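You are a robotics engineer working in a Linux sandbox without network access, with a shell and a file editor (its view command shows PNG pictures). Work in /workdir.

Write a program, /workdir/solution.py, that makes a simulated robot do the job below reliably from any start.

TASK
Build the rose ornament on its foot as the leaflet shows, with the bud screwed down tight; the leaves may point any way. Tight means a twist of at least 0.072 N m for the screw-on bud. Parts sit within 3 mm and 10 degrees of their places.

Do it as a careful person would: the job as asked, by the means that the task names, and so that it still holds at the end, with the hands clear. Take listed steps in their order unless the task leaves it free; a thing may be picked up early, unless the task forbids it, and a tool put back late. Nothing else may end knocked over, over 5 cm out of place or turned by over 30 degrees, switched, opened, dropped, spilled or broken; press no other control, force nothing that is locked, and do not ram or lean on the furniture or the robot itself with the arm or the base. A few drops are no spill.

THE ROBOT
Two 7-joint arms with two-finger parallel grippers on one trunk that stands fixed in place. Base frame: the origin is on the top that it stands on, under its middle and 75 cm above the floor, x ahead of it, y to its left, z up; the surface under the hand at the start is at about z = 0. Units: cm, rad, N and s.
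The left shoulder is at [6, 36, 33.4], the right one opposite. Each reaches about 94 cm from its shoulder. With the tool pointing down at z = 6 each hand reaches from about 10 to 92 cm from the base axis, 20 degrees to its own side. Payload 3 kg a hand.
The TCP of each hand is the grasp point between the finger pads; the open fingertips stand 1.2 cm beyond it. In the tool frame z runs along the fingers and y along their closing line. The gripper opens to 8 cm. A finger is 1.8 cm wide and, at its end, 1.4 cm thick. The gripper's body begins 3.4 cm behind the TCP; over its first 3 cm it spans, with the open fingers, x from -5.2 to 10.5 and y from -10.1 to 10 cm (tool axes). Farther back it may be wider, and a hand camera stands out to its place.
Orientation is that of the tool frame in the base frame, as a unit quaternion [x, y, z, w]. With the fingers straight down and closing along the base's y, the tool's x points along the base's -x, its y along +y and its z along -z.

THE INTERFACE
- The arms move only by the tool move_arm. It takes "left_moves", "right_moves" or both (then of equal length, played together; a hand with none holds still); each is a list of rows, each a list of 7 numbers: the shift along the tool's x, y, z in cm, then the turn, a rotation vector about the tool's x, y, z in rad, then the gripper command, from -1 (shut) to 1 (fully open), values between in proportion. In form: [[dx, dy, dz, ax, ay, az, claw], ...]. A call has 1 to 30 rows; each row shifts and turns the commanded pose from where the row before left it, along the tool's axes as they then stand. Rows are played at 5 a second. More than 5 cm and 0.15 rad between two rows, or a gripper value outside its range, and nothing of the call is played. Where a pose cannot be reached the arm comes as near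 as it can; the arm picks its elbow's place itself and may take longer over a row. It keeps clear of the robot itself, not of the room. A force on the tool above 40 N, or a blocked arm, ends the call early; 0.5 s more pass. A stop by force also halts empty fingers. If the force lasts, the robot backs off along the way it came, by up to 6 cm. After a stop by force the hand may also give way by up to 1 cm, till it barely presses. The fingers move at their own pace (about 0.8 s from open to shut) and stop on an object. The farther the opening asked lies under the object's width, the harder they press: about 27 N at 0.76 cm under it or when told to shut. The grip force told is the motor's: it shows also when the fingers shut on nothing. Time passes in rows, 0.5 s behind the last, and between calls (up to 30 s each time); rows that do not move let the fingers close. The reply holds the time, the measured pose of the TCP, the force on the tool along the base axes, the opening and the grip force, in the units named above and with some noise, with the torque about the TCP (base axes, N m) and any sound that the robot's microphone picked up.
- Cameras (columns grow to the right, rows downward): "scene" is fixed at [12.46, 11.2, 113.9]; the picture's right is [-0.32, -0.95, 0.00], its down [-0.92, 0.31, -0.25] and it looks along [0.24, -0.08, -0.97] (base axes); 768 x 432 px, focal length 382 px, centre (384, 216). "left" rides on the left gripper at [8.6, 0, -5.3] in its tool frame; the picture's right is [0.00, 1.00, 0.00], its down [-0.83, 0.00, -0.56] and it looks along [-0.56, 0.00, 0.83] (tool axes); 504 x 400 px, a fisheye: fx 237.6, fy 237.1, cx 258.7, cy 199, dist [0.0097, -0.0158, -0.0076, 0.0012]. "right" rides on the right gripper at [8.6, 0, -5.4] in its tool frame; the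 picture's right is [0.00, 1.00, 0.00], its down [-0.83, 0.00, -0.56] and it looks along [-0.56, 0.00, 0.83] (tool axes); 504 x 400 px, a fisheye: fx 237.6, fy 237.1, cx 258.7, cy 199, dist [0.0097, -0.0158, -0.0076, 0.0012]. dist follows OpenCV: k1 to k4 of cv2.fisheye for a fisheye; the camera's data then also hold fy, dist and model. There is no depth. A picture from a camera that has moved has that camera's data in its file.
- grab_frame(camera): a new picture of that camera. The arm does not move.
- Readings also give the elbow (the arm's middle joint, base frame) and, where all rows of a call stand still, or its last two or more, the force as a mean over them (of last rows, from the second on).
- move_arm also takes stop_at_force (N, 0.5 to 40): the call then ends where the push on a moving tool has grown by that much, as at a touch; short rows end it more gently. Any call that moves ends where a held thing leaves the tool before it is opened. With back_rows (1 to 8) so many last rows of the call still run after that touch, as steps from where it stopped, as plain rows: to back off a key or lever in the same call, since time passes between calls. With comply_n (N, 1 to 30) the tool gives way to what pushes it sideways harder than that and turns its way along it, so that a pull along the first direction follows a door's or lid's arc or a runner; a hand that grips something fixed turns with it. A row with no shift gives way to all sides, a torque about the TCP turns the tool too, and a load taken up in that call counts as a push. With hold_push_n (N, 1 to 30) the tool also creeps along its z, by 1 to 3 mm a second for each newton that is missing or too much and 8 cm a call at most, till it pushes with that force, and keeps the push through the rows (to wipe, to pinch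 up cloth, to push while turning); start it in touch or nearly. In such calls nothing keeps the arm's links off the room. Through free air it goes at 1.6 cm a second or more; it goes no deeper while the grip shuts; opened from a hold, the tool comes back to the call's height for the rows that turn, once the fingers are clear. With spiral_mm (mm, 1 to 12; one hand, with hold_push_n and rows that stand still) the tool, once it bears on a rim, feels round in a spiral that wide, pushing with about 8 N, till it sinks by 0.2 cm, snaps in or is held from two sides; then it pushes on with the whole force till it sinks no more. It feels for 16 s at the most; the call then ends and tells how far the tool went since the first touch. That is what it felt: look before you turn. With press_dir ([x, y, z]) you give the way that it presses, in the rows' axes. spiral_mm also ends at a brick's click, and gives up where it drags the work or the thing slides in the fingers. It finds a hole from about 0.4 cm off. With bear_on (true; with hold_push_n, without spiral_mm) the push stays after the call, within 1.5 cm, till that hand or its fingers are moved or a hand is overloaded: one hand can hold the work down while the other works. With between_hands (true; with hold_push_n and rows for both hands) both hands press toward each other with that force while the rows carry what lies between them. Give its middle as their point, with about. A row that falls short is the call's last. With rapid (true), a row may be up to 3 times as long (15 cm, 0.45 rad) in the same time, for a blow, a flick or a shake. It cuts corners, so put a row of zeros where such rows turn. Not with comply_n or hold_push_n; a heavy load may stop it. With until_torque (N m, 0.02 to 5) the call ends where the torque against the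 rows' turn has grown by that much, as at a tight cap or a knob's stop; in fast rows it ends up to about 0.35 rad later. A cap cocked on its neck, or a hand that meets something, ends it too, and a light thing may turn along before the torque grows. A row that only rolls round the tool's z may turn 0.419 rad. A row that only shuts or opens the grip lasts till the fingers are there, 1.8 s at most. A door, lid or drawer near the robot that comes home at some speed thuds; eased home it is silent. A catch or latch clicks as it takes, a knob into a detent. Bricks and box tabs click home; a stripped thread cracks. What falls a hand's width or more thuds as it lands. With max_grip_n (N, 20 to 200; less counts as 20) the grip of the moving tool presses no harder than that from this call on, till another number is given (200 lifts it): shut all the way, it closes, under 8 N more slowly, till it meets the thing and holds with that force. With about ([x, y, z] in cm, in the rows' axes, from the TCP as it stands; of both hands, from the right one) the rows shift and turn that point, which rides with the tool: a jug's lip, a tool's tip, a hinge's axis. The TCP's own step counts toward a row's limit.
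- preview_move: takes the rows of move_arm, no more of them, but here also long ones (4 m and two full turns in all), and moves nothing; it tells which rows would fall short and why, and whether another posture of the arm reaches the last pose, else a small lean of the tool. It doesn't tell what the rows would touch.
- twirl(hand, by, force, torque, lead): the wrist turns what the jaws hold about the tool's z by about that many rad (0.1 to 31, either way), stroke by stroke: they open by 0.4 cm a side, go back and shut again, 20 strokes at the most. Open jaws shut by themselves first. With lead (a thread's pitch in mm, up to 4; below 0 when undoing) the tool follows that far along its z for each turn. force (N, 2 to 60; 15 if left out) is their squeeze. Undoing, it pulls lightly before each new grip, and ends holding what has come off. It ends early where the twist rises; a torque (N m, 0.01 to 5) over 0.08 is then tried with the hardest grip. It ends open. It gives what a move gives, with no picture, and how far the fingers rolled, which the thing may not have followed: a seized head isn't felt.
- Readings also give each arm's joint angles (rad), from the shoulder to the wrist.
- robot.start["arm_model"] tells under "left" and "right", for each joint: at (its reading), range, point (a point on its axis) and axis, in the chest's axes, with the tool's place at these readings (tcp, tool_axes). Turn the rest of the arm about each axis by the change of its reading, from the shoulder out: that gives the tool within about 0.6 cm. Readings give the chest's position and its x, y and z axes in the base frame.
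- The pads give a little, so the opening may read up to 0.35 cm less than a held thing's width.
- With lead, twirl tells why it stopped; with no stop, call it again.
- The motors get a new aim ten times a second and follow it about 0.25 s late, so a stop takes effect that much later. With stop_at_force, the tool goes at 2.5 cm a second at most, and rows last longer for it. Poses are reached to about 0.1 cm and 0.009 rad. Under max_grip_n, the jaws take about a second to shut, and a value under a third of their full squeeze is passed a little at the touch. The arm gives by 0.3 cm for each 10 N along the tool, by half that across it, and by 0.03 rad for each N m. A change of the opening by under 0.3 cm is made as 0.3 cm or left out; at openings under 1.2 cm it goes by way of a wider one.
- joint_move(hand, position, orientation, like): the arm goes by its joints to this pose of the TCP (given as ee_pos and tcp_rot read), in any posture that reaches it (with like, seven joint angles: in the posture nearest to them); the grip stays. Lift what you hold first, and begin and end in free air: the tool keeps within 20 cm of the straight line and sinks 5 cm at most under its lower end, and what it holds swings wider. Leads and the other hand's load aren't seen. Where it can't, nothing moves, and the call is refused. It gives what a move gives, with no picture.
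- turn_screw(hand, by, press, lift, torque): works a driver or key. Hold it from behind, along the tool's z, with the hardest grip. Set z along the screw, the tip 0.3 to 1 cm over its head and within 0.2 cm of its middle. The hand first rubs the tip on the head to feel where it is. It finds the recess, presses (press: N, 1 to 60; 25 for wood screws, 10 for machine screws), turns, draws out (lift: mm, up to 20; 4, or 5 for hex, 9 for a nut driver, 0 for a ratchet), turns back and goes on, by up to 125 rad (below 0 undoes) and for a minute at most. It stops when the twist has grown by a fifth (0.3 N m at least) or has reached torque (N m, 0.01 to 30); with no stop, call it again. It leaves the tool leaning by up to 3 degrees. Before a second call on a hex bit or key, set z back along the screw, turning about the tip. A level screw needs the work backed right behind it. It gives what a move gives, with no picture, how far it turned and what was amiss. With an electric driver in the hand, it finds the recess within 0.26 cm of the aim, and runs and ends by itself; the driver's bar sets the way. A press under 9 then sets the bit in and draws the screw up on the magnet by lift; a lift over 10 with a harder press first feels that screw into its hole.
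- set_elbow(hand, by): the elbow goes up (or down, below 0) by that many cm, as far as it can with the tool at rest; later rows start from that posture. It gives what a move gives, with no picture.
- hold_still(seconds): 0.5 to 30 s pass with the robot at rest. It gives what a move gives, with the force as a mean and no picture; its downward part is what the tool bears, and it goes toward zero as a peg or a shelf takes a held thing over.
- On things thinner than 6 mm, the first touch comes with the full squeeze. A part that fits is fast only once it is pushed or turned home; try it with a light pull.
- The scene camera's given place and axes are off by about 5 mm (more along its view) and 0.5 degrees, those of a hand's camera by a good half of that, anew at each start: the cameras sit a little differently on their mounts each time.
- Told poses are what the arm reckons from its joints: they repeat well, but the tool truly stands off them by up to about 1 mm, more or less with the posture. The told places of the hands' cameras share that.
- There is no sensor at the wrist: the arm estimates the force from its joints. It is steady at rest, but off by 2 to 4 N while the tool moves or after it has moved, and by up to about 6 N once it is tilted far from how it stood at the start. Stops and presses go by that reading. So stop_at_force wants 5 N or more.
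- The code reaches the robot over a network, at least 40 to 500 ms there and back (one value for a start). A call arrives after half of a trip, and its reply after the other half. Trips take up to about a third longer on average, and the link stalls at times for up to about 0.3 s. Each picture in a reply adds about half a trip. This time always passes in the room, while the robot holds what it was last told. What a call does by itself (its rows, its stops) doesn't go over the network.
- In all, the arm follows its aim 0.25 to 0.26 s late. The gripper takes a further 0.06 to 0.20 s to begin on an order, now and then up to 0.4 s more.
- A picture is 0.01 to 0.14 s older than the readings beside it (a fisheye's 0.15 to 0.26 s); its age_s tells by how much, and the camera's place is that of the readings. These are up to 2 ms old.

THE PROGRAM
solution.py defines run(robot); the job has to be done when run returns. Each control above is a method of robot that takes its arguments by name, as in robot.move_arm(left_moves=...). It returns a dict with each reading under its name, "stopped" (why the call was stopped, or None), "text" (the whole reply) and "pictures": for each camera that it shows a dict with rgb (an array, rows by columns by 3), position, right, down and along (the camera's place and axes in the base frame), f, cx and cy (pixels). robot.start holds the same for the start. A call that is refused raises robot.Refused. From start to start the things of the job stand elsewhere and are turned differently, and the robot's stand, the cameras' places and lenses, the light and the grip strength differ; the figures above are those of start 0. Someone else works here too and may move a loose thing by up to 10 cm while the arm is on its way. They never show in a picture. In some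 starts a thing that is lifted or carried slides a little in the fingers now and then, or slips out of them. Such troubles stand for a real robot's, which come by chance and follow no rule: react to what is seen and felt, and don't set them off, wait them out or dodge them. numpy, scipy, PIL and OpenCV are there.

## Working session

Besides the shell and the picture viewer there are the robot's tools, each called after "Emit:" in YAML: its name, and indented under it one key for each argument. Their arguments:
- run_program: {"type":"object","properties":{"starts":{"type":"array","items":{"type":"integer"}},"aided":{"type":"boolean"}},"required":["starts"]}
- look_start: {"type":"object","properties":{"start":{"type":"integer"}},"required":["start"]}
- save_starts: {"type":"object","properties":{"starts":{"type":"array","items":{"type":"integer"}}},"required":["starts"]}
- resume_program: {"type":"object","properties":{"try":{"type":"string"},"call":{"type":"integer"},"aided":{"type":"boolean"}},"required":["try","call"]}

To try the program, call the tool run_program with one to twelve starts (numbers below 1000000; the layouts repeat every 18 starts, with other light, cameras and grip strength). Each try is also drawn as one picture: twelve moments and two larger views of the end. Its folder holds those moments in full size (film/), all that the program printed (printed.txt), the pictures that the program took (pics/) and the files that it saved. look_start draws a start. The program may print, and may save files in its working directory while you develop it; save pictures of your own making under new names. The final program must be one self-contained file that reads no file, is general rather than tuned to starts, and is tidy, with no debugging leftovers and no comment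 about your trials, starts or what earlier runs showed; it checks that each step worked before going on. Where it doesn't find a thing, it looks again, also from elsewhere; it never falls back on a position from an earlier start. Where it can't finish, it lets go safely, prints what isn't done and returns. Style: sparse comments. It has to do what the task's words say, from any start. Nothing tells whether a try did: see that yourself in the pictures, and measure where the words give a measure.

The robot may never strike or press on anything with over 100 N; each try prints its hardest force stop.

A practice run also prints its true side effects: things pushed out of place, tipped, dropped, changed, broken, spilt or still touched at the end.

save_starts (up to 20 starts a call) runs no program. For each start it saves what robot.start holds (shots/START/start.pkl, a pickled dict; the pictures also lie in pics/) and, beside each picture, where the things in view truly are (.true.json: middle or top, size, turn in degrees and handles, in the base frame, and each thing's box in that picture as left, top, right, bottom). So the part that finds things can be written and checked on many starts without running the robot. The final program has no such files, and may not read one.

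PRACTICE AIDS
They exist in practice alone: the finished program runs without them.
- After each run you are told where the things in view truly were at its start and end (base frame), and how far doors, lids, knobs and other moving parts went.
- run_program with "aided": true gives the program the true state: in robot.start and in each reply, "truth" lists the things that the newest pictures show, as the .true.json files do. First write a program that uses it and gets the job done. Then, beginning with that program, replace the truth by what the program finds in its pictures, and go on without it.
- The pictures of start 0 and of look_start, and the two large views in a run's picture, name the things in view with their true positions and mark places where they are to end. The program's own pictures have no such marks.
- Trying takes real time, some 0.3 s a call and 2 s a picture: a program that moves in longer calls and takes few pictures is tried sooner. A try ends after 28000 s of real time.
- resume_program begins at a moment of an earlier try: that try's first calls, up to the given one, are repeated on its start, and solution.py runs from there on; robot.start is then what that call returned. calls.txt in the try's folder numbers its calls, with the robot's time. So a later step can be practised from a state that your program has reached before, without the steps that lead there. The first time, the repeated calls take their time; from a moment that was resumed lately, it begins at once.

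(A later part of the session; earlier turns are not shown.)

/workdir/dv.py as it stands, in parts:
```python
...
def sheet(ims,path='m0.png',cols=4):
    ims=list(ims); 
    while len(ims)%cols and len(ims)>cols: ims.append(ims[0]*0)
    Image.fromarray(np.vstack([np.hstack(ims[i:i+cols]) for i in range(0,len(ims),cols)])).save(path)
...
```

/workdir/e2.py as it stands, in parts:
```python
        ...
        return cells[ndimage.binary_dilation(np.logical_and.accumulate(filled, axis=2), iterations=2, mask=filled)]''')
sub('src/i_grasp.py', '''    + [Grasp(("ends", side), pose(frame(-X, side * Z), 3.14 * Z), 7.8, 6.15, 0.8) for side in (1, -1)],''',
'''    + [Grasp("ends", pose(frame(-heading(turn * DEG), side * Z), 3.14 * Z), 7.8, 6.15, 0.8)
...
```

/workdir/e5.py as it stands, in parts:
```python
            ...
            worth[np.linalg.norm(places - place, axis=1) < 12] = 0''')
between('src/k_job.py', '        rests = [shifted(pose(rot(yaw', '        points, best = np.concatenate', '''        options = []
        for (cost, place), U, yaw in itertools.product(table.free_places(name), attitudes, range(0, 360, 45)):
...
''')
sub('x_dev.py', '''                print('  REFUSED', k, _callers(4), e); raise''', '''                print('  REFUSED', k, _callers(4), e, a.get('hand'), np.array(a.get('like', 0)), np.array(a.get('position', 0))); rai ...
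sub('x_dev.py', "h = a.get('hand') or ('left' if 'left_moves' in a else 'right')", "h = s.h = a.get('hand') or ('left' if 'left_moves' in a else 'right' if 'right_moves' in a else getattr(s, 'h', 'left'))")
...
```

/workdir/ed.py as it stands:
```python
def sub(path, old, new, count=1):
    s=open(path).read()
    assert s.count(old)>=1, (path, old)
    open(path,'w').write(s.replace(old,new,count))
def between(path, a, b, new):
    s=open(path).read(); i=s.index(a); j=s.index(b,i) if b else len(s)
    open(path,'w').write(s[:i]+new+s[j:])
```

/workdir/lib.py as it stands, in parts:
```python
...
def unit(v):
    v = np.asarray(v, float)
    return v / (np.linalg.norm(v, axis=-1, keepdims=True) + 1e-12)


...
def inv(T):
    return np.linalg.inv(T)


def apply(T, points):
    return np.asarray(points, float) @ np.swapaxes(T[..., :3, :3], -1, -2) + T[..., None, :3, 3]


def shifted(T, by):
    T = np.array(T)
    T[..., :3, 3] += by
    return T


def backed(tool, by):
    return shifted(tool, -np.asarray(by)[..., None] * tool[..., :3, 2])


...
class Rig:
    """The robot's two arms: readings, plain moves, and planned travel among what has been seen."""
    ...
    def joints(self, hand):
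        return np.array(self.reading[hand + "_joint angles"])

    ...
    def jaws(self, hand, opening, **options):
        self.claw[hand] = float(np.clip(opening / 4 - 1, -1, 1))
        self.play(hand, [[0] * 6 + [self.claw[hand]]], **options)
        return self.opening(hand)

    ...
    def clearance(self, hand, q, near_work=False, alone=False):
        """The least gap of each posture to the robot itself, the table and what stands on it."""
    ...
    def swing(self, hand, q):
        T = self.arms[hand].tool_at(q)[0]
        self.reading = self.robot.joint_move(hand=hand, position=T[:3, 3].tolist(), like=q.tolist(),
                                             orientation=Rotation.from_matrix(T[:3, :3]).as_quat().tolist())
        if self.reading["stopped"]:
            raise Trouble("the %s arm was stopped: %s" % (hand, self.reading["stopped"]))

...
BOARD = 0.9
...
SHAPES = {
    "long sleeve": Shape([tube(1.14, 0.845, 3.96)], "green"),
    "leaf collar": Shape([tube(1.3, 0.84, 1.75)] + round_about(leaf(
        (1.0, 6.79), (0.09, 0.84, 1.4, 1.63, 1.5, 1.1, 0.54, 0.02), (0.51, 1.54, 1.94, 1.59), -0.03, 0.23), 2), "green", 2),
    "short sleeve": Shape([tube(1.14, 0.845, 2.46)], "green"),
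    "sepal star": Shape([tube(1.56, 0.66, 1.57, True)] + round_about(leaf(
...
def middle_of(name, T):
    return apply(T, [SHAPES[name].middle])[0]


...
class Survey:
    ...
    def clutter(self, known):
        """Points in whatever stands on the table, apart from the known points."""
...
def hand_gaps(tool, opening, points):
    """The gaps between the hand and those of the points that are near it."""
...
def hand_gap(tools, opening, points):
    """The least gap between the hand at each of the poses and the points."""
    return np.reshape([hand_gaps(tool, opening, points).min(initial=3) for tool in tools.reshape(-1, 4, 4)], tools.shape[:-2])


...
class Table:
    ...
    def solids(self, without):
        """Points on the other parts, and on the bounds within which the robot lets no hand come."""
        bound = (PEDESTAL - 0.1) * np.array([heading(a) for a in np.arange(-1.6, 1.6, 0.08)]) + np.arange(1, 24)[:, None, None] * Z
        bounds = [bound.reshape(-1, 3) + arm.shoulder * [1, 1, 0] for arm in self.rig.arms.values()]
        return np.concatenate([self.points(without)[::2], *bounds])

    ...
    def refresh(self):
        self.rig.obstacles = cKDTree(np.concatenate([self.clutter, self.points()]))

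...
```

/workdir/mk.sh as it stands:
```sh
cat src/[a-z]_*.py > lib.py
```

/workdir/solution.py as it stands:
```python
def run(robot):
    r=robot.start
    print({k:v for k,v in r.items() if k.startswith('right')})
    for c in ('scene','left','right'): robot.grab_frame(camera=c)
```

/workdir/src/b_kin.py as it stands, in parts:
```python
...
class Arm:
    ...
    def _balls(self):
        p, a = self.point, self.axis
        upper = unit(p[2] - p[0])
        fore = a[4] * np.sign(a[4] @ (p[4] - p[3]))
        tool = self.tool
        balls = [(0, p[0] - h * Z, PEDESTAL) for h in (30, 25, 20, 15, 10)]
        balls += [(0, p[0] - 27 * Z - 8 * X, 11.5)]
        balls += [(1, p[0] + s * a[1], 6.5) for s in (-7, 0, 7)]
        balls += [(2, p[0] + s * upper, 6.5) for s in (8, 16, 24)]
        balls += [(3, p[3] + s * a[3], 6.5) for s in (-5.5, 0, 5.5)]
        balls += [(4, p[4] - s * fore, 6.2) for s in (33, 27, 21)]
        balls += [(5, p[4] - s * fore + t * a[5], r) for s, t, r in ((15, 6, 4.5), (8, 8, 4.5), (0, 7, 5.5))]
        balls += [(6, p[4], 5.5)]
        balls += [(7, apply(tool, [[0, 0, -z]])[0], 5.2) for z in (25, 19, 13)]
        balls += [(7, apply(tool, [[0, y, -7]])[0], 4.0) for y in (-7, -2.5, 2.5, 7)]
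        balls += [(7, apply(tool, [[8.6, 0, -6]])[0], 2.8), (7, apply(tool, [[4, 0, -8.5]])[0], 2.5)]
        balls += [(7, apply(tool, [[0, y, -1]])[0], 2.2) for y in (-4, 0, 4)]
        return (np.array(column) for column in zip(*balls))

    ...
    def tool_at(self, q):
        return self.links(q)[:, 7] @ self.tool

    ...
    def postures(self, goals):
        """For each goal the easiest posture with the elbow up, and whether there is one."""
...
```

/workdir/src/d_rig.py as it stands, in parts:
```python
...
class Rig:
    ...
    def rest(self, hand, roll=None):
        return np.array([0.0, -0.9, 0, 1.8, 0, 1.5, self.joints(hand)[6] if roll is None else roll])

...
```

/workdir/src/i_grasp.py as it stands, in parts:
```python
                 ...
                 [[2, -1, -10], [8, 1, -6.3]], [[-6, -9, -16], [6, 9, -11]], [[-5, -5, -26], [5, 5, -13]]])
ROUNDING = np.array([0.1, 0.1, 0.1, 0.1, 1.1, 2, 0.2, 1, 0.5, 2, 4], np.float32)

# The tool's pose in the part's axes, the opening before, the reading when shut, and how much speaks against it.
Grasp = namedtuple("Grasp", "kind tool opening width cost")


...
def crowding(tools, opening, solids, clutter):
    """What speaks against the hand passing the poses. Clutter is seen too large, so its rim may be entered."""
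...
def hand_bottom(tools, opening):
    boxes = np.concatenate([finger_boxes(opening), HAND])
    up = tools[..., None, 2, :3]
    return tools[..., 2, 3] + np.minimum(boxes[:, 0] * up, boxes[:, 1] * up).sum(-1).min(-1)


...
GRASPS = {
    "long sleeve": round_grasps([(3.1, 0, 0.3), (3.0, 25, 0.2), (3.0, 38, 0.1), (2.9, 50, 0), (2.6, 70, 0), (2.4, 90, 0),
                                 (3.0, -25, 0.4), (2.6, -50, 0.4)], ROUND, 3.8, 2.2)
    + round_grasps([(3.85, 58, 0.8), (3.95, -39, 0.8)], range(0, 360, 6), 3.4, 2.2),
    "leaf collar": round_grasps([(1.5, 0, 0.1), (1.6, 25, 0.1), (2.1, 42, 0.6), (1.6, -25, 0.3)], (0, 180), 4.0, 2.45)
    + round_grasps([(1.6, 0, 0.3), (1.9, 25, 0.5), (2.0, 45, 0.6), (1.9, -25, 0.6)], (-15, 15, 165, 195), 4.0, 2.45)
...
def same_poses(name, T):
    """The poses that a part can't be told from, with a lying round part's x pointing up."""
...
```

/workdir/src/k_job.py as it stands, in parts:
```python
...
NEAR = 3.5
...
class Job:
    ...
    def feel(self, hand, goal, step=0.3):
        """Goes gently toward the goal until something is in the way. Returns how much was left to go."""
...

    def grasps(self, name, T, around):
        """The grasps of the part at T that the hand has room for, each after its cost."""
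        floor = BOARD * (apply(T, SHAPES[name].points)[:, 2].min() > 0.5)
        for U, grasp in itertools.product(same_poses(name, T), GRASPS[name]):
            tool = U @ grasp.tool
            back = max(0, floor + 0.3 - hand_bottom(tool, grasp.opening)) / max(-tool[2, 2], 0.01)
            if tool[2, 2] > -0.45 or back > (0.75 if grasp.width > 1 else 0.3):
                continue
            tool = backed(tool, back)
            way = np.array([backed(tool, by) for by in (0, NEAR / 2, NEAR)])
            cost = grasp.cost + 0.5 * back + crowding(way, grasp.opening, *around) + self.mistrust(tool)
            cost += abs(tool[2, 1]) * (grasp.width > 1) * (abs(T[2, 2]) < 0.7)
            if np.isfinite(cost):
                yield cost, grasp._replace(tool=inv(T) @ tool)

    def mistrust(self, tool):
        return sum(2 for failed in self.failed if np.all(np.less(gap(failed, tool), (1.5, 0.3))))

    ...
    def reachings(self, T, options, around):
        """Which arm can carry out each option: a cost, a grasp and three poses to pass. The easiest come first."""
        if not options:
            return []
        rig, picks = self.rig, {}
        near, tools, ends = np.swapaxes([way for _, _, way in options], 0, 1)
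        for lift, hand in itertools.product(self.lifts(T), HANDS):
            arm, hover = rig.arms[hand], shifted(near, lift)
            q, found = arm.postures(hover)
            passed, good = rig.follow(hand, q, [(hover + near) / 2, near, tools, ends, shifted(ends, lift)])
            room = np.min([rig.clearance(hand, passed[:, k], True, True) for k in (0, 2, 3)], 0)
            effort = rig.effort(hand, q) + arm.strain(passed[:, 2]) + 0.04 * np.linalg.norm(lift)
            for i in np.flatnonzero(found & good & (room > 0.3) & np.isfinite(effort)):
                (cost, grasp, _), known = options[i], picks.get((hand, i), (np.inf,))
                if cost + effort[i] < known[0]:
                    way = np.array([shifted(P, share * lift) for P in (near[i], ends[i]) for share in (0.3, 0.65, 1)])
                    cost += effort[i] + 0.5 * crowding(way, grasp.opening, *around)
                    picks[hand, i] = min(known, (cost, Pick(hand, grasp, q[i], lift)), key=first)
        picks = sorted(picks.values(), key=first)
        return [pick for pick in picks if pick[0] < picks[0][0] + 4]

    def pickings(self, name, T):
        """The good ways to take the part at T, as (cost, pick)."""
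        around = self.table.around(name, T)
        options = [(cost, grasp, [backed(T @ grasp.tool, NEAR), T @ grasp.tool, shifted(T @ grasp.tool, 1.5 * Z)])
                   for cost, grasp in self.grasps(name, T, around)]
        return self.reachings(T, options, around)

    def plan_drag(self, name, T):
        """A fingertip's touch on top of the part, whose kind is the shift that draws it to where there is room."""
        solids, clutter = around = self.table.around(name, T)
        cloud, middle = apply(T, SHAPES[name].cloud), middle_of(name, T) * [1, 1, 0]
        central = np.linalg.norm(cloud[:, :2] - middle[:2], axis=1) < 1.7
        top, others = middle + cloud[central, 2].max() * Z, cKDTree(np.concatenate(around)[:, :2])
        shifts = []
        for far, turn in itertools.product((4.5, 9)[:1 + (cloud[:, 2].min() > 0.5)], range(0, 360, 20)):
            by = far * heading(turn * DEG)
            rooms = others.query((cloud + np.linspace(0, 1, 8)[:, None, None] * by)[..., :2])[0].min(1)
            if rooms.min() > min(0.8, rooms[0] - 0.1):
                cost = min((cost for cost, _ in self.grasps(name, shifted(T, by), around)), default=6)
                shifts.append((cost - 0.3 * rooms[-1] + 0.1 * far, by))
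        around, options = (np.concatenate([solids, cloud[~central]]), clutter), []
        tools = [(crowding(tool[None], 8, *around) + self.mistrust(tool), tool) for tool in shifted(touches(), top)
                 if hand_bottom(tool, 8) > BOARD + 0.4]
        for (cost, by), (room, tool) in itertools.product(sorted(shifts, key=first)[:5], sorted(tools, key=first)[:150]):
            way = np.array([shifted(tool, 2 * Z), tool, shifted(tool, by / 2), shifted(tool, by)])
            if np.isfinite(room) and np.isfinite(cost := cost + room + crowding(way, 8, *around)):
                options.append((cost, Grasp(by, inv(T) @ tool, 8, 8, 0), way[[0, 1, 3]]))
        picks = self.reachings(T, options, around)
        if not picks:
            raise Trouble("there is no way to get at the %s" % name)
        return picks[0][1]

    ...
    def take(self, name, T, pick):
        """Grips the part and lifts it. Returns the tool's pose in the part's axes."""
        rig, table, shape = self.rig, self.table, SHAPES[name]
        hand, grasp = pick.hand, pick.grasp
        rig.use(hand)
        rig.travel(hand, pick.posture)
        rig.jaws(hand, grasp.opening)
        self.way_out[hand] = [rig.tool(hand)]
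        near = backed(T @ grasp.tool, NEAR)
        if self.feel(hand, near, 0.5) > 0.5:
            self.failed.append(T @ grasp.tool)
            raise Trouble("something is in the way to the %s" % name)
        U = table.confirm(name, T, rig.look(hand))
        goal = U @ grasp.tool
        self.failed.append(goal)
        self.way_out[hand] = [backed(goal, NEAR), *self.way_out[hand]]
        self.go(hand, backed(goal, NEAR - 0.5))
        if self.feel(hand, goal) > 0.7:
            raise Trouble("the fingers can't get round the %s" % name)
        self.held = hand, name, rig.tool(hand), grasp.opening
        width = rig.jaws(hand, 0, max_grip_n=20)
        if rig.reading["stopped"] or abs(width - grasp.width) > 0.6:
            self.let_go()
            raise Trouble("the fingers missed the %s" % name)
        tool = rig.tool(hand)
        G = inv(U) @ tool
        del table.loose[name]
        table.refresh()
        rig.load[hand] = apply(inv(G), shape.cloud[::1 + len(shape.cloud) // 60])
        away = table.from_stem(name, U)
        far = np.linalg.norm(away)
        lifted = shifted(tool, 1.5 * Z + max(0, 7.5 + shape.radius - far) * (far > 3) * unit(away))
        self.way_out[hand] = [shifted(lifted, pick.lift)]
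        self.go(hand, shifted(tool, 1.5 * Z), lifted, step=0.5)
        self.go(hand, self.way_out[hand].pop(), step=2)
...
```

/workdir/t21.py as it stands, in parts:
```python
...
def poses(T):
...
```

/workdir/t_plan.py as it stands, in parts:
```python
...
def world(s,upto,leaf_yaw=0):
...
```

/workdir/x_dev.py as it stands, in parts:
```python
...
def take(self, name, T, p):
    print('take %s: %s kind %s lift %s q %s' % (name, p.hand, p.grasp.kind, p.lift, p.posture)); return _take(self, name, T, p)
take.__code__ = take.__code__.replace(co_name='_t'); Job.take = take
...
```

View /workdir/m0.png

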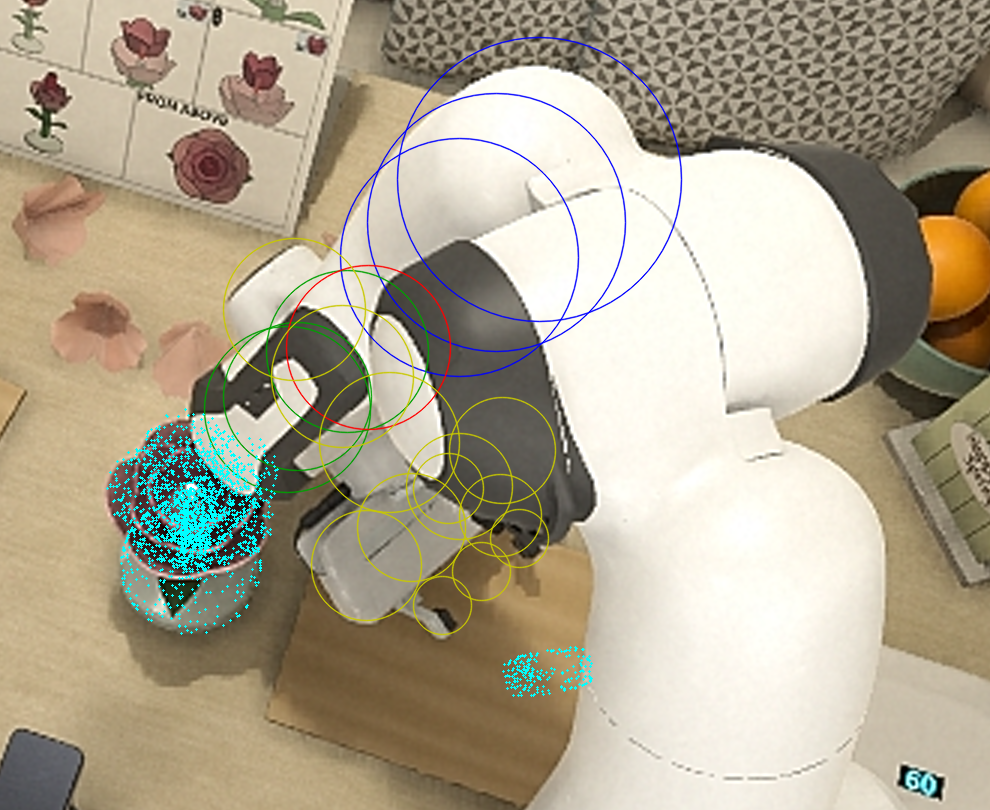

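View /workdir/m1.png

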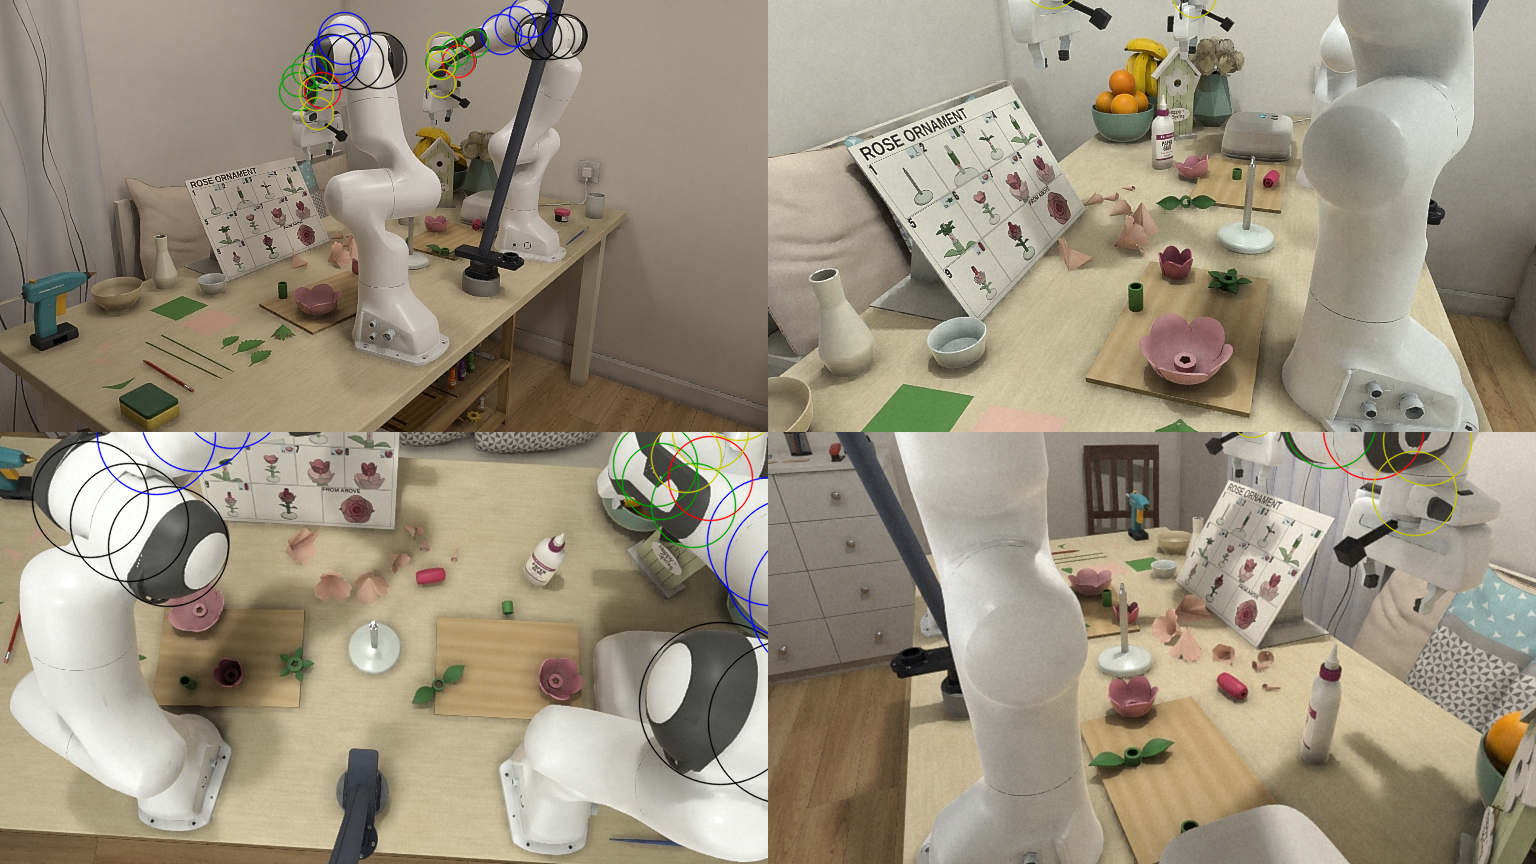

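```bash
cd /workdir && sed -i 's/((15, 6, 4.5), (8, 8, 4.5), (0, 7, 5.5))/((15, 6, 4.5), (8, 8.5, 4.5), (0, 4.5, 5.5), (0, 9, 5.6))/' src/b_kin.py && ./mk.sh && cat > x_rest.py <<'E'

np.set_printoptions(precision=2, suppress=True, linewidth=220)
def run(robot):
    rig=Rig(robot); rng=np.random.default_rng(1)
    out=[]
    rests=[[0,-0.9,0,1.8,0,1.5],[0,-0.7,0,1.8,0,1.4],[0,-0.9,0,2.1,0,1.4],[0,-0.6,0,1.6,0,1.0]]
    hand='right'; arm=rig.arms[hand]
    print(arm.low,arm.high)
    def sw(q):
        try:
            a=rig.joints(hand); rig.swing(hand,q); return 'ok %.2f'%np.abs(rig.joints(hand)-q).max()
        except robot.Refused as e: return 'REFUSED'
    q0=rig.joints(hand)
    for r in rests:
        line=[]
        for k in range(8):
            roll=rng.uniform(-2,2); r7=np.array(r+[roll])
            d=np.array([rng.uniform(-.5,.5),rng.uniform(0.2,0.7),rng.uniform(-.2,.2),rng.uniform(0,.5),rng.uniform(-.5,.5),rng.uniform(-.5,.3),0])
            a=sw(r7+d); b=sw(r7)
            if 'REF' in a+b: print(r,d,'%.1f'%roll,a,b,arm.tool_at(r7+d)[0][:3,3])
            line.append(b)
        print(r,arm.tool_at(r7)[0][:3,3],arm.tool_at(r7)[0][:3,2],line)
E
cat lib.py x_rest.py > solution.py
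```

```text
(no output)
```

Emit:
run_program:
  starts: [0]

```text
start 0: the program ran to its end; ended at 137 s after 64 calls; force stops 0; side effects: none; picture: runs/030_start0/film.png
truly, at the start (base frame, cm): ornament foot middle [21.7, -1.9, 8.7], turned 71.0 degrees; long stem sleeve middle [20.0, 24.7, 2.9], turned -90.0 degrees; leaf collar middle [35.8, -14.5, 1.9], turned 8.0 degrees; short stem sleeve middle [31.1, -22.7, 2.2], turned -177.0 degrees; sepal star middle [22.1, 13.6, 1.7], turned -12.0 degrees; large petal cup middle [35.8, 38.7, 3.2], turned -127.0 degrees; medium petal cup middle [35.7, -36.6, 3.1], turned -112.0 degrees; small petal cup middle [33.4, 17.1, 2.9], turned -123.0 degrees; screw-on bud middle [21.5, -15.1, 2.5], turned 1.0 degrees; glue nozzle middle [48.0, -34.5, 16.9], turned to 120.0 degrees (shut 0.0, open 120.0); glue bottle collar middle [48.0, -34.5, 15.0], turned -128.0 degrees; bird house ornament middle [50.9, -60.7, 13.8], turned -144.0 degrees; glue bottle middle [48.0, -34.5, 7.8], turned -128.0 degrees; oval sign middle [50.0, -59.5, 9.1], turned -144.0 degrees; orange middle [64.7, -52.6, 10.6], turned -41.0 degrees; orange middle [67.4, -59.1, 16.4], turned -90.0 degrees
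truly, at the end (base frame, cm): ornament foot middle [21.7, -1.9, 8.7], turned 71.0 degrees; long stem sleeve middle [20.0, 24.7, 2.9], turned -90.0 degrees; leaf collar middle [35.8, -14.5, 1.9], turned 8.0 degrees; short stem sleeve middle [31.1, -22.7, 2.2], turned -177.0 degrees; sepal star middle [22.1, 13.6, 1.7], turned -12.0 degrees; large petal cup middle [35.8, 38.7, 3.2], turned -127.0 degrees; medium petal cup middle [35.7, -36.6, 3.1], turned -112.0 degrees; small petal cup middle [33.4, 17.1, 2.9], turned -123.0 degrees; screw-on bud middle [21.5, -15.1, 2.5], turned 1.0 degrees; narrow three-petal cone middle [42.9, 1.4, 2.7], its own corners [[40.3, 4.3, 0.2], [41.7, -2.4, 0.2], [45.4, -1.4, 0.2], [46.0, 4.1, 0.1]], 67% lying open; wide two-petal cone middle [49.6, -3.6, 1.1], its own corners [[46.6, -2.8, 2.3], [48.6, -6.3, 0.1], [49.7, -7.0, 1.5], [51.4, -2.1, 0.4]], 47% lying open; wide three-petal cone middle [43.2, 9.7, 1.8], its own corners [[39.7, 13.0, 1.6], [40.5, 5.7, 0.9], [42.3, 5.7, 3.0], [45.8, 10.3, 0.3]], 49% lying open; narrow two-petal cone middle [57.2, -6.8, 0.7], its own corners [[54.7, -7.4, 1.5], [54.6, -7.5, 0.9], [57.1, -9.5, 1.1], [58.5, -5.5, 0.4]], 100% lying open; one-petal cone middle [54.1, -10.0, 0.6], its own corners [[52.4, -8.9, 1.3], [52.3, -11.1, 1.1], [55.7, -10.3, 0.2], [55.7, -9.9, 0.2]], 84% lying open; leaflet middle [66.8, 18.0, 13.3], turned -90.0 degrees; glue nozzle middle [48.0, -34.5, 16.9], turned to 120.0 degrees (shut 0.0, open 120.0)
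truly, parts that move: glue nozzle turns from 0 (shut) to 120 (open) degrees: 120 at the start, 120 to 120 on the way, 120 at the end
[-2.86 -1.73 -2.86  0.1  -2.86 -0.58 -3.65] [2.86 1.73 2.86 3.04 2.86 3.12 2.08]
[0, -0.9, 0, 1.8, 0, 1.5] [-0.01  0.69  0.18  0.36  0.04 -0.28  0.  ] -0.9 ok 0.01 REFUSED [ 53.54 -27.15  38.19]
[0, -0.9, 0, 1.8, 0, 1.5] [-0.46  0.46 -0.02  0.03  0.14  0.18  0.  ] 1.7 ok 0.02 REFUSED [ 43.41 -52.    60.47]
[0, -0.9, 0, 1.8, 0, 1.5] [-0.24  0.62  0.    0.26  0.25 -0.38  0.  ] 0.4 ok 0.02 REFUSED [ 57.6  -44.57  48.85]
[0, -0.9, 0, 1.8, 0, 1.5] [ 0.18  0.59 -0.12  0.4  -0.31 -0.43  0.  ] 1.3 ok 0.00 REFUSED [ 56.18 -37.26  43.17]
[0, -0.9, 0, 1.8, 0, 1.5] [ 31.81 -35.97  80.5 ] [ 0.68 -0.   -0.74] ['ok 0.00', 'ok 0.01', 'ok 0.00', 'REFUSED', 'ok 0.00', 'REFUSED', 'REFUSED', 'REFUSED']
[0, -0.7, 0, 1.8, 0, 1.4] [ 0.33  0.64  0.06  0.12  0.27 -0.33  0.  ] 1.7 REFUSED ok 0.01 [ 58.74 -10.2   44.14]
[0, -0.7, 0, 1.8, 0, 1.4] [ 41.88 -35.98  76.32] [ 0.6 -0.  -0.8] ['ok 0.01', 'ok 0.01', 'ok 0.03', 'ok 0.01', 'ok 0.02', 'ok 0.00', 'ok 0.01', 'ok 0.03']
[0, -0.9, 0, 2.1, 0, 1.4] [ 0.26  0.55 -0.15  0.19 -0.08  0.03  0.  ] -1.0 ok 0.01 REFUSED [ 45.55 -32.82  37.52]
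[0, -0.9, 0, 2.1, 0, 1.4] [ 0.09  0.62  0.09  0.18 -0.05 -0.21  0.  ] -0.2 ok 0.02 REFUSED [ 50.64 -28.92  36.3 ]
[0, -0.9, 0, 2.1, 0, 1.4] [ 0.29  0.58  0.04  0.46  0.19 -0.1   0.  ] 1.1 ok 0.01 REFUSED [ 36.62 -22.14  26.39]
[0, -0.9, 0, 2.1, 0, 1.4] [ 0.13  0.55  0.01  0.15 -0.1   0.25  0.  ] 1.9 ok 0.04 REFUSED [ 41.59 -33.43  38.85]
[0, -0.9, 0, 2.1, 0, 1.4] [ 37.4  -35.97  67.89] [ 0.52 -0.   -0.86] ['REFUSED', 'REFUSED', 'ok 0.03', 'REFUSED', 'ok 0.03', 'ok 0.01', 'ok 0.00', 'REFUSED']
[0, -0.6, 0, 1.6, 0, 1.0] [ 0.49  0.58 -0.06  0.32 -0.12 -0.19  0.  ] -1.2 REFUSED ok 0.01 [ 63.98 -10.42  45.56]
[0, -0.6, 0, 1.6, 0, 1.0] [ 0.46  0.47  0.11  0.26  0.11 -0.47  0.  ] -1.7 REFUSED ok 0.01 [60.22 -0.28 61.21]
[0, -0.6, 0, 1.6, 0, 1.0] [ 45.33 -35.98  91.2 ] [ 0.91 -0.   -0.42] ['ok 0.01', 'ok 0.00', 'ok 0.02', 'ok 0.00', 'ok 0.01', 'ok 0.00', 'ok 0.01', 'ok 0.01']
```

```bash
cd /workdir && sed -i 's/np.array(\[0.0, -0.9, 0, 1.8, 0, 1.5, self/np.array([0.0, -0.7, 0, 1.8, 0, 1.4, self/' src/d_rig.py && ./mk.sh && cat t21.py t_plan.py t27.py ed.py
```

```text
from rb import *
from t_plan import *
from multiprocessing import Pool
ref=state('026_start55',2).table.clutter
ref=ref[(ref[:,1]<-44)|(ref[:,0]>43)]
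def poses(T):
    out={}
    for n,t in T.items():
        if n not in TRUE or TRUE[n]=='foot': continue
        name=TRUE[n]; sh=SHAPES[name]; c=np.array(t['centre'],float)
        if t['tilt']<8: out[name]=pose(rot((t['yaw']+18*(sh.fold==5))*DEG*Z),[c[0],c[1],t['foot_top_z'][0]])
        elif t['tilt']>75 and sh.fold==0: out[name]=lying(name,c,(t['yaw']-90)*DEG)
        else: out[name]=pose(rot((t['yaw']+18*(sh.fold==5))*DEG*Z),[c[0],c[1],0.9]); t['odd']=1
    return out
def one(s):
    job,T=world(s,'long sleeve'); t=job.table; t.clutter=ref
    t.loose={n:[(0,P)] for n,P in poses(T).items()}; t.refresh(); out='%d lamp %s:'%(s,T.get('nail lamp',{}).get('centre'))
    names=list(SEAT)
    if np.linalg.norm(t.from_stem('bud',t.loose['bud'][0][1]))<HEMMED: names=['bud']+names[:-1]
    for n in names:
        if n not in t.loose: out+=' %s unseen'%n; continue
        P=job.pickings(n,t.loose[n][0][1])
        if not P or P[0][0]>3: out+=' | %s %s'%(n,'%.1f(%d)'%(P[0][0],len(P)) if P else 'NONE')
        if not P:
            t0=time.time()
            try: p=job.plan_drag(n,t.loose[n][0][1]); W=t.loose[n][0][1]@p.grasp.tool; out+=' drag %s by %s z %s y %s lift %s %.0fs'%(p.hand,p.grasp.kind,W[:3,2],W[:3,1],p.lift,time.time()-t0)
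            except Trouble as e: out+=' '+str(e)
        del t.loose[n]; t.refresh()
    return out
if __name__=='__main__':
    with Pool(2) as P:
        for r in P.imap(one,[int(a) for a in sys.argv[1:]] or range(18)): print(r)
import pickle,sys,time
from lib import *
from truth import truth
np.set_printoptions(precision=2, suppress=True, linewidth=200)
TRUE = {'ornament foot':'foot','long stem sleeve':'long sleeve','leaf collar':'leaf collar','short stem sleeve':'short sleeve','sepal star':'sepal star','large petal cup':'large cup','medium petal cup':'medium cup','small petal cup':'small cup','screw-on bud':'bud'}
class Fake:
    def __init__(s,n): s.start=pickle.load(open(f'shots/{n}/start.pkl','rb'))
def world(s,upto,leaf_yaw=0):
    job=Job(Fake(s)); t=job.table; T=truth(s)
    f=T['ornament foot']; t.foot=pose(rot((f['yaw']+18)*DEG*Z),[*f['centre'][:2],0])
    for n in list(SEAT)[:list(SEAT).index(upto)]:
        t.built[n]=pose(rot(leaf_yaw*DEG*Z) if n=='leaf collar' else None,SEAT[n]*Z)
    pts=[np.array([[200.,0,0]])]
    for n,x in T.items():
        if n in TRUE or not x.get('size') or x['foot_top_z'][1]<2: continue
        a,b,c=np.array(x['size'])/2+1
        if x['tilt']>20: a=b=max(a,b,c)-1
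        p=lattice((-a,a+.1),(-b,b+.1),(1.5,x['foot_top_z'][1]+2),1.0).reshape(-1,3)
        pts.append(apply(pose(rot(x['yaw']*DEG*Z),[*x['centre'][:2],0]),p))
    t.clutter=np.concatenate(pts)
    for h in HANDS: job.rig.reading[h+'_joint angles']=list(job.rig.rest(h,0))
    t.refresh()
    return job,T
def lying(name,centre,a,z=None):
    R=frame(heading(a),Z); c=np.array(centre,float)
    return pose(R,c-R@SHAPES[name].middle)
if __name__=='__main__':
    job,T=world(0,'bud',-90)
    V,F=pickle.load(open('runs/018_start0/dev.pkl','rb'))
    for i in (114,115):
        B=F[i][2]; job.table.loose['bud']=[(0,B)]; job.table.refresh()
        P=job.pickings('bud',B)
        print(len(P),[(round(c,2),p.hand,p.grasp.kind) for c,p in P])
        print(job.plan_pick('bud',B))
    for g in GRASPS['bud'][::18]:
        pl=job.placings('bud',g.tool,g.opening)
        print(g.kind,len(pl[0]),[job.plan_place(h,'bud',g.tool,pl)[0] for h in HANDS])
from t21 import *
s=int(sys.argv[1]); name=sys.argv[2]
job,T=world(s,'long sleeve'); t=job.table; t.clutter=ref
t.loose={n:[(0,P)] for n,P in poses(T).items()}
for n in SEAT:
    if n==name: break
    del t.loose[n]
t.refresh(); T=t.loose[name][0][1]; self=job
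print(T[:3,3],{n:w[0][1][:2,3] for n,w in t.loose.items()})
solids, clutter = around = self.table.around(name, T)
cloud, middle = apply(T, SHAPES[name].cloud), middle_of(name, T) * [1, 1, 0]
central = np.linalg.norm(cloud[:, :2] - middle[:2], axis=1) < 1.7
top, others = middle + cloud[central, 2].max() * Z, cKDTree(np.concatenate(around)[:, :2])
for far, turn in itertools.product((4.5, 9), range(0, 360, 20)):
    by = far * heading(turn * DEG)
    rooms = others.query((cloud + np.linspace(0, 1, 8)[:, None, None] * by)[..., :2])[0].min(1)
    if rooms.min() > min(0.8, rooms[0] - 0.1): print(far,turn,rooms,min((cost for cost, _ in self.grasps(name, shifted(T, by), around)), default=6))
res=[]
for k,touch in enumerate(touches()):
    tool=shifted(touch,top)
    res.append((hand_gap(tool,8,solids).item(),np.maximum(0, 0.5 - hand_gaps(tool, 8, clutter)).sum(),hand_bottom(tool,8),k//72,k%72//36,k%36*10,tool[:3,2]))
res=[r for r in res if r[0]>0 and r[1]<60]
for r in sorted(res,key=lambda r:r[1])[:15]: print('%.2f %.1f %.1f'%r[:3],*r[3:])
topmap(job,extra=[T[:3,3]])
def sub(path, old, new, count=1):
    s=open(path).read()
    assert s.count(old)>=1, (path, old)
    open(path,'w').write(s.replace(old,new,count))
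def between(path, a, b, new):
    s=open(path).read(); i=s.index(a); j=s.index(b,i) if b else len(s)
    open(path,'w').write(s[:i]+new+s[j:])
```

```bash
cd /workdir && time python3 t21.py 2>&1 | sed 's/lamp [^:]*//' | cut -c1-260
```

```text
0 :
1 : | leaf collar 4.0(2) | short sleeve NONE drag right by [4.5  7.79 0.  ] z [-0.62 -0.62 -0.47] y [-0.33 -0.33  0.88] lift [ 8.34  3.38 10.1 ] 7s
2 :
3 :
4 :
5 : | long sleeve 4.5(1)
6 : | leaf collar 3.8(3)
7 : | long sleeve 3.6(6)
8 :
9 :
10 : sepal star unseen | bud NONE drag left by [4.5  7.79 0.  ] z [-0.58 -0.41 -0.71] y [-0.57  0.82  0.  ] lift [6.84 5.85 8.5 ] 17s
11 :
12 :
13 : | short sleeve 8.5(2) sepal star unseen
14 :
15 : | short sleeve 6.9(1) | bud 4.9(5)
16 :
17 : | bud NONE drag left by [4.5  7.79 0.  ] z [-0.4  -0.14 -0.91] y [ 0.34 -0.94  0.  ] lift [7.13 5.49 8.5 ] 21s
real	1m52.857s
user	3m23.707s
sys	0m0.511s
```

```bash
cd /workdir && cat > t34.py <<'E'
from t21 import *
ims=[]
for s,name in ((1,'short sleeve'),(13,'short sleeve'),(15,'short sleeve'),(10,'bud'),(15,'bud'),(17,'bud')):
    job,T=world(s,'long sleeve'); t=job.table; t.clutter=ref
    t.loose={n:[(0,P)] for n,P in poses(T).items()}
    for n in SEAT:
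        if n==name: break
        t.loose.pop(n,0)
    t.refresh(); P=t.loose[name][0][1]; c=middle_of(name,P)
    print(s,name,c,P[:3,2])
    k=10; im=np.full((400,400,3),255,np.uint8)
    px=lambda p:(int(200-(p[1]-c[1])*k),int(200-(p[0]-c[0])*k))
    for p in t.clutter[np.argsort(t.clutter[:,2])]: cv2.circle(im,px(p),4,(int(220-p[2]*12),)*3,-1)
    for p in t.solids(name): cv2.circle(im,px(p),1,(255,0,0),-1)
    for p in apply(P,SHAPES[name].cloud): cv2.circle(im,px(p),1,(0,0,255),-1)
    cv2.putText(im,'%d %s'%(s,name),(5,15),0,0.5,(0,0,0)); cv2.rectangle(im,(0,0),(399,399),(0,0,0))
    ims.append(im)
sheet(ims,'m0.png',3)
E
python3 t34.py
```

```text
1 short sleeve [ 18.9  -43.3    2.13] [0. 0. 1.]
13 short sleeve [ 22.6  -42.9    2.13] [0. 0. 1.]
15 short sleeve [ 23.8  -40.6    2.13] [0. 0. 1.]
10 bud [ 23.9 -42.4   2.5] [ 0.22 -0.97  0.  ]
15 bud [ 37.7 -37.9   1.8] [ 0.92 -0.39  0.  ]
17 bud [ 23.9 -37.3   2.5] [0.02 1.   0.  ]
```

View /workdir/m0.png

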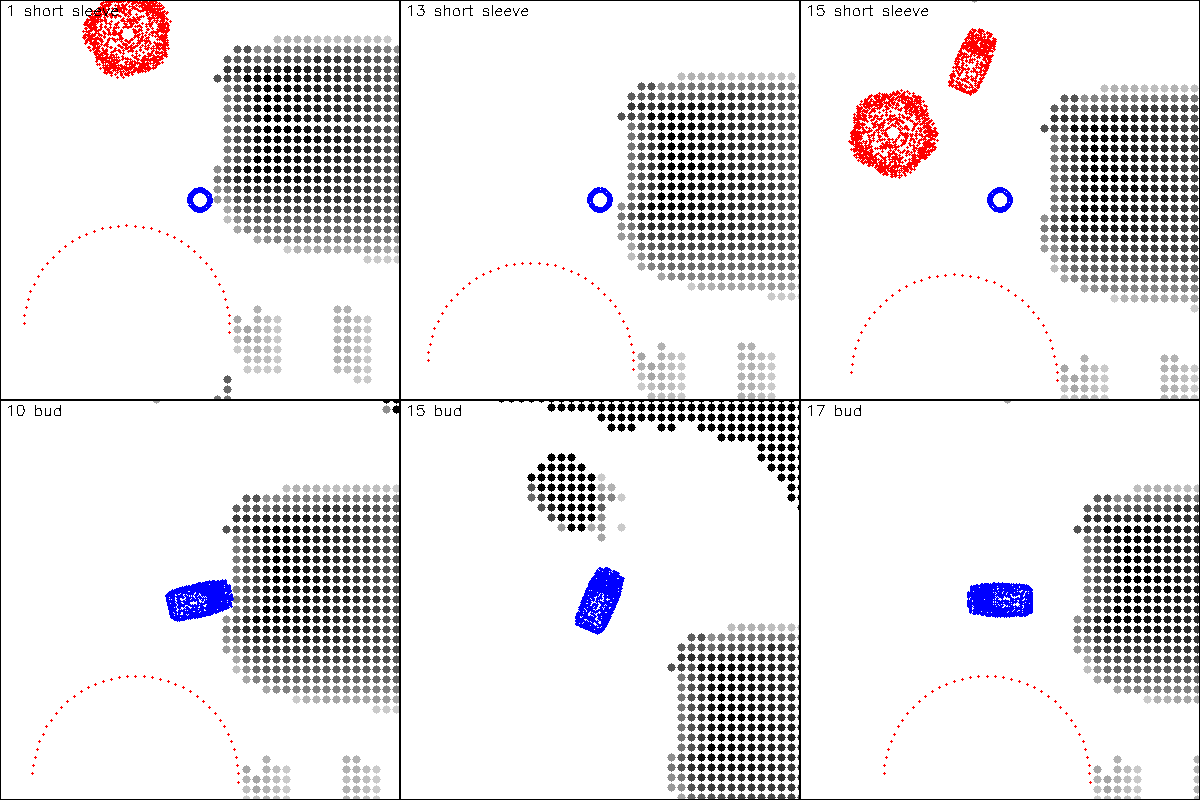

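```bash
cd /workdir && python3 - <<'E'
from ed import *
sub('src/i_grasp.py','''# The tool's pose in the part's axes, the opening before, the reading when shut, and how much speaks against it.
Grasp = namedtuple("Grasp", "kind tool opening width cost")
''','''

class Grasp(namedtuple("Grasp", "kind tool opening width cost scoop", defaults=[0])):
    """The tool's pose in the part's axes, the opening that frees the part, and the reading when shut on it.

    With a scoop, the jaws come wide open and that far off the part, and sweep it along as they shut."""

    @property
    def wide(self):
        return 8 if self.scoop else self.opening

    def at(self, T):
        tool = T @ self.tool
        return shifted(tool, self.scoop * unit(tool[:3, 1] * [1, 1, 0]))
''')
sub('src/i_grasp.py','np.float32)\n\n\n\nclass','np.float32)\n\n\nclass')
between('src/k_job.py','    def grasps(self','    def mistrust','''    def grasps(self, name, T, around, sides=(0,)):
        """The grasps of the part at T that the hand has room for, each after its cost."""
        floor, lying = BOARD * (apply(T, SHAPES[name].points)[:, 2].min() > 0.5), abs(T[2, 2]) < 0.7
        for U, grasp, side in itertools.product(same_poses(name, T), GRASPS[name], sides):
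            grasp = grasp._replace(scoop=side * (3.5 - grasp.width / 2))
            tool = U @ grasp.tool
            back = max(0, floor + 0.3 - hand_bottom(tool, grasp.wide)) / max(-tool[2, 2], 0.01)
            if tool[2, 2] > -0.45 or back > (0.75 if grasp.width > 1 else 0.3):
                continue
            cost = grasp.cost + 0.5 * back + abs(tool[2, 1]) * (grasp.width > 1) * lying
            if side:
                cost += 1 + lying * abs(grasp.tool[2, 3] - SHAPES[name].middle[2])
            grasp = grasp._replace(tool=inv(T) @ backed(tool, back))
            way = np.array([backed(grasp.at(T), by) for by in (0, NEAR / 2, NEAR)])
            cost += crowding(way, grasp.wide, *around) + self.mistrust(way[0])
            if np.isfinite(cost):
                yield cost, grasp

''')
sub('src/k_job.py','crowding(way, grasp.opening, *around)\n                    picks','crowding(way, grasp.wide, *around)\n                    picks')
between('src/k_job.py','    def pickings(self','    def plan_drag','''    def pickings(self, name, T):
        """The good ways to take the part at T, as (cost, pick)."""
        around, picks = self.table.around(name, T), []
        for sides in [(0,), (1, -1)][:1 + (SHAPES[name].fold == 0)]:
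            if not picks or picks[0][0] > 3.5:
                options = [(cost, grasp, [backed(grasp.at(T), NEAR), grasp.at(T), shifted(grasp.at(T), 1.5 * Z)])
                           for cost, grasp in self.grasps(name, T, around, sides)]
                picks = sorted(picks + self.reachings(T, options, around), key=first)
        return [pick for pick in picks if pick[0] < picks[0][0] + 4]

''')
sub('src/k_job.py','''        picks = sorted(picks.values(), key=first)
        return [pick for pick in picks if pick[0] < picks[0][0] + 4]
''','''        return sorted(picks.values(), key=first)
''')
sub('src/k_job.py','''        rig.jaws(hand, grasp.opening)
        self.way_out[hand] = [rig.tool(hand)]
        near = backed(T @ grasp.tool, NEAR)
        if self.feel(hand, near, 0.5) > 0.5:
            self.failed.append(T @ grasp.tool)''','''        rig.jaws(hand, grasp.wide)
        self.way_out[hand] = [rig.tool(hand)]
        if self.feel(hand, backed(grasp.at(T), NEAR), 0.5) > 0.5:
            self.failed.append(grasp.at(T))''')
sub('src/k_job.py','goal = U @ grasp.tool\n','goal = grasp.at(U)\n')
sub('src/k_job.py','G = inv(U) @ tool\n','G = grasp.tool @ inv(goal) @ tool\n')
sub('x_dev.py',"print('take %s: %s kind %s lift %s q %s' % (name, p.hand, p.grasp.kind, p.lift, p.posture))","print('take %s: %s kind %s scoop %.1f lift %s q %s' % (name, p.hand, p.grasp.kind, p.grasp.scoop, p.lift, p.posture))")
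sub('t21.py',"if not P or P[0][0]>3: out+=' | %s %s'%(n,'%.1f(%d)'%(P[0][0],len(P)) if P else 'NONE')","if not P or P[0][0]>3 or P[0][1].grasp.scoop: out+=' | %s %s'%(n,'%.1f(%d) %s %s scoop %.1f'%(P[0][0],len(P),P[0][1].hand,P[0][1].grasp.kind,P[0][1].grasp.scoop) if P else 'NONE')")
E
./mk.sh; time python3 t21.py 1 5 6 7 10 13 15 17 2>&1 | sed 's/lamp [^:]*//' | cut -c1-260
```

```text
1 : | leaf collar 4.0(2) right (2.0, 45) scoop 0.0 | short sleeve NONE drag right by [4.5  7.79 0.  ] z [-0.62 -0.62 -0.47] y [-0.33 -0.33  0.88] lift [ 8.34  3.38 10.1 ] 7s
5 : | long sleeve 4.5(5) left (3.85, 58) scoop 2.4
6 : | leaf collar 3.8(3) left (2.1, 25) scoop 0.0
7 : | long sleeve 3.6(10) right (3.95, -39) scoop 0.0
10 : sepal star unseen | bud NONE drag left by [4.5  7.79 0.  ] z [-0.58 -0.41 -0.71] y [-0.57  0.82  0.  ] lift [6.84 5.85 8.5 ] 15s
13 : | short sleeve 8.2(14) right (2.4, 58) scoop -2.4 sepal star unseen
15 : | short sleeve 6.9(6) left (1.9, 25) scoop 0.0 | bud 4.5(8) left (3.2, 110) scoop -1.9
17 : | bud NONE drag left by [4.5  7.79 0.  ] z [-0.4  -0.14 -0.91] y [ 0.34 -0.94  0.  ] lift [7.13 5.49 8.5 ] 23s
real	1m9.173s
user	1m52.407s
sys	0m0.491s
```

```bash
cd /workdir && cat > t35.py <<'E'
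from t21 import *
s=int(sys.argv[1]); name=sys.argv[2]
job,T=world(s,'long sleeve'); t=job.table; t.clutter=ref; rig=job.rig
t.loose={n:[(0,P)] for n,P in poses(T).items()}
for n in SEAT:
    if n==name: break
    t.loose.pop(n,0)
t.refresh(); T=t.loose[name][0][1]
around=t.around(name,T)
G=sorted(job.grasps(name,T,around,(0,1,-1)),key=first); print(len(G))
for c,g in G[:12]:
    tool=g.at(T); near=backed(tool,NEAR); s='%.1f %s %.1f z%s y%s'%(c,g.kind,g.scoop,tool[:3,2],tool[:3,1])
    for h in HANDS:
        q,f=rig.arms[h].postures([tool])
        s+=' | %s %s %.1f'%(h[0],f[0],rig.clearance(h,q,True,True)[0])
        q2,f=rig.arms[h].postures([shifted(near,[9,0,8.5])])
        s+=' hov %s %.1f'%(f[0],rig.clearance(h,q2,False,True)[0])
    print(s)
if not G:
    R=[]
    for U,g,side in itertools.product(same_poses(name,T),GRASPS[name],(1,-1)):
        g=g._replace(scoop=side*(3.5-g.width/2)); tool=g.at(U)
        if tool[2,2]>-0.4: continue
        back=max(0,1.2-hand_bottom(tool,8))/-tool[2,2]; tool=backed(tool,back)
        R.append((hand_gap(tool,8,around[0]).item(),back,np.maximum(0,0.5-hand_gaps(tool,8,around[1])).sum(),g.kind,tool[:3,2],tool[:3,1]))
    for r in sorted([r for r in R if r[1]<1.5 and r[2]<60],key=first)[::-1][:12]: print('%.2f back %.2f in %.1f'%r[:3],*r[3:])
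E
python3 t35.py 17 bud; python3 t35.py 10 bud
```

```text
0
3.00 back 0.19 in 36.5 ends [-0.42  0.01 -0.91] [-0.02 -1.    0.  ]
1.63 back 0.00 in 32.6 ends [ 0.  0. -1.] [-0.02 -1.    0.  ]
1.18 back 1.31 in 27.7 (3.2, -90) [-0.26  0.   -0.97] [-0.97  0.02  0.26]
1.18 back 1.31 in 0.0 (3.2, 90) [-0.26  0.   -0.97] [ 0.97 -0.02 -0.26]
0.03 back 0.19 in 36.5 ends [-0.42  0.01 -0.91] [0.02 1.   0.  ]
-0.13 back 0.26 in 0.0 (4.6, -45) [-0.01 -0.71 -0.71] [-1.    0.02 -0.  ]
-0.49 back 0.14 in 20.5 (3.2, 110) [ 0.01  0.34 -0.94] [ 1.   -0.02  0.  ]
-0.53 back 0.00 in 32.6 ends [ 0.  0. -1.] [0.02 1.   0.  ]
-0.54 back 0.22 in 0.0 (4.2, 60) [-0.01 -0.5  -0.87] [ 1.   -0.02  0.  ]
-0.58 back 0.14 in 0.0 (4.5, 70) [-0.01 -0.34 -0.94] [ 1.   -0.02  0.  ]
-0.70 back 0.00 in 32.3 (3.2, -90) [ 0. -0. -1.] [-1.    0.02 -0.  ]
-0.70 back 0.00 in 0.0 (3.2, 90) [-0. -0. -1.] [ 1.   -0.02  0.  ]
0
2.76 back 1.31 in 10.1 (3.2, -90) [-0.25 -0.06 -0.97] [ 0.94  0.22 -0.26]
0.37 back 0.00 in 45.7 (3.2, -90) [-0.  0. -1.] [ 0.97  0.22 -0.  ]
0.14 back 1.31 in 27.0 (3.2, -90) [-0.25 -0.06 -0.97] [ 0.94  0.22 -0.26]
-1.15 back 0.14 in 44.3 (3.2, 110) [ 0.08 -0.33 -0.94] [-0.97 -0.22  0.  ]
-2.00 back 1.31 in 47.7 (3.2, -90) [ 0.25  0.06 -0.97] [0.94 0.22 0.26]
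-2.00 back 0.00 in 57.2 (3.2, -90) [-0.  0. -1.] [ 0.97  0.22 -0.  ]
-2.00 back 0.14 in 53.8 (3.2, 110) [ 0.08 -0.33 -0.94] [-0.97 -0.22  0.  ]
-2.30 back 1.31 in 46.6 (3.2, -90) [ 0.25  0.06 -0.97] [0.94 0.22 0.26]
```

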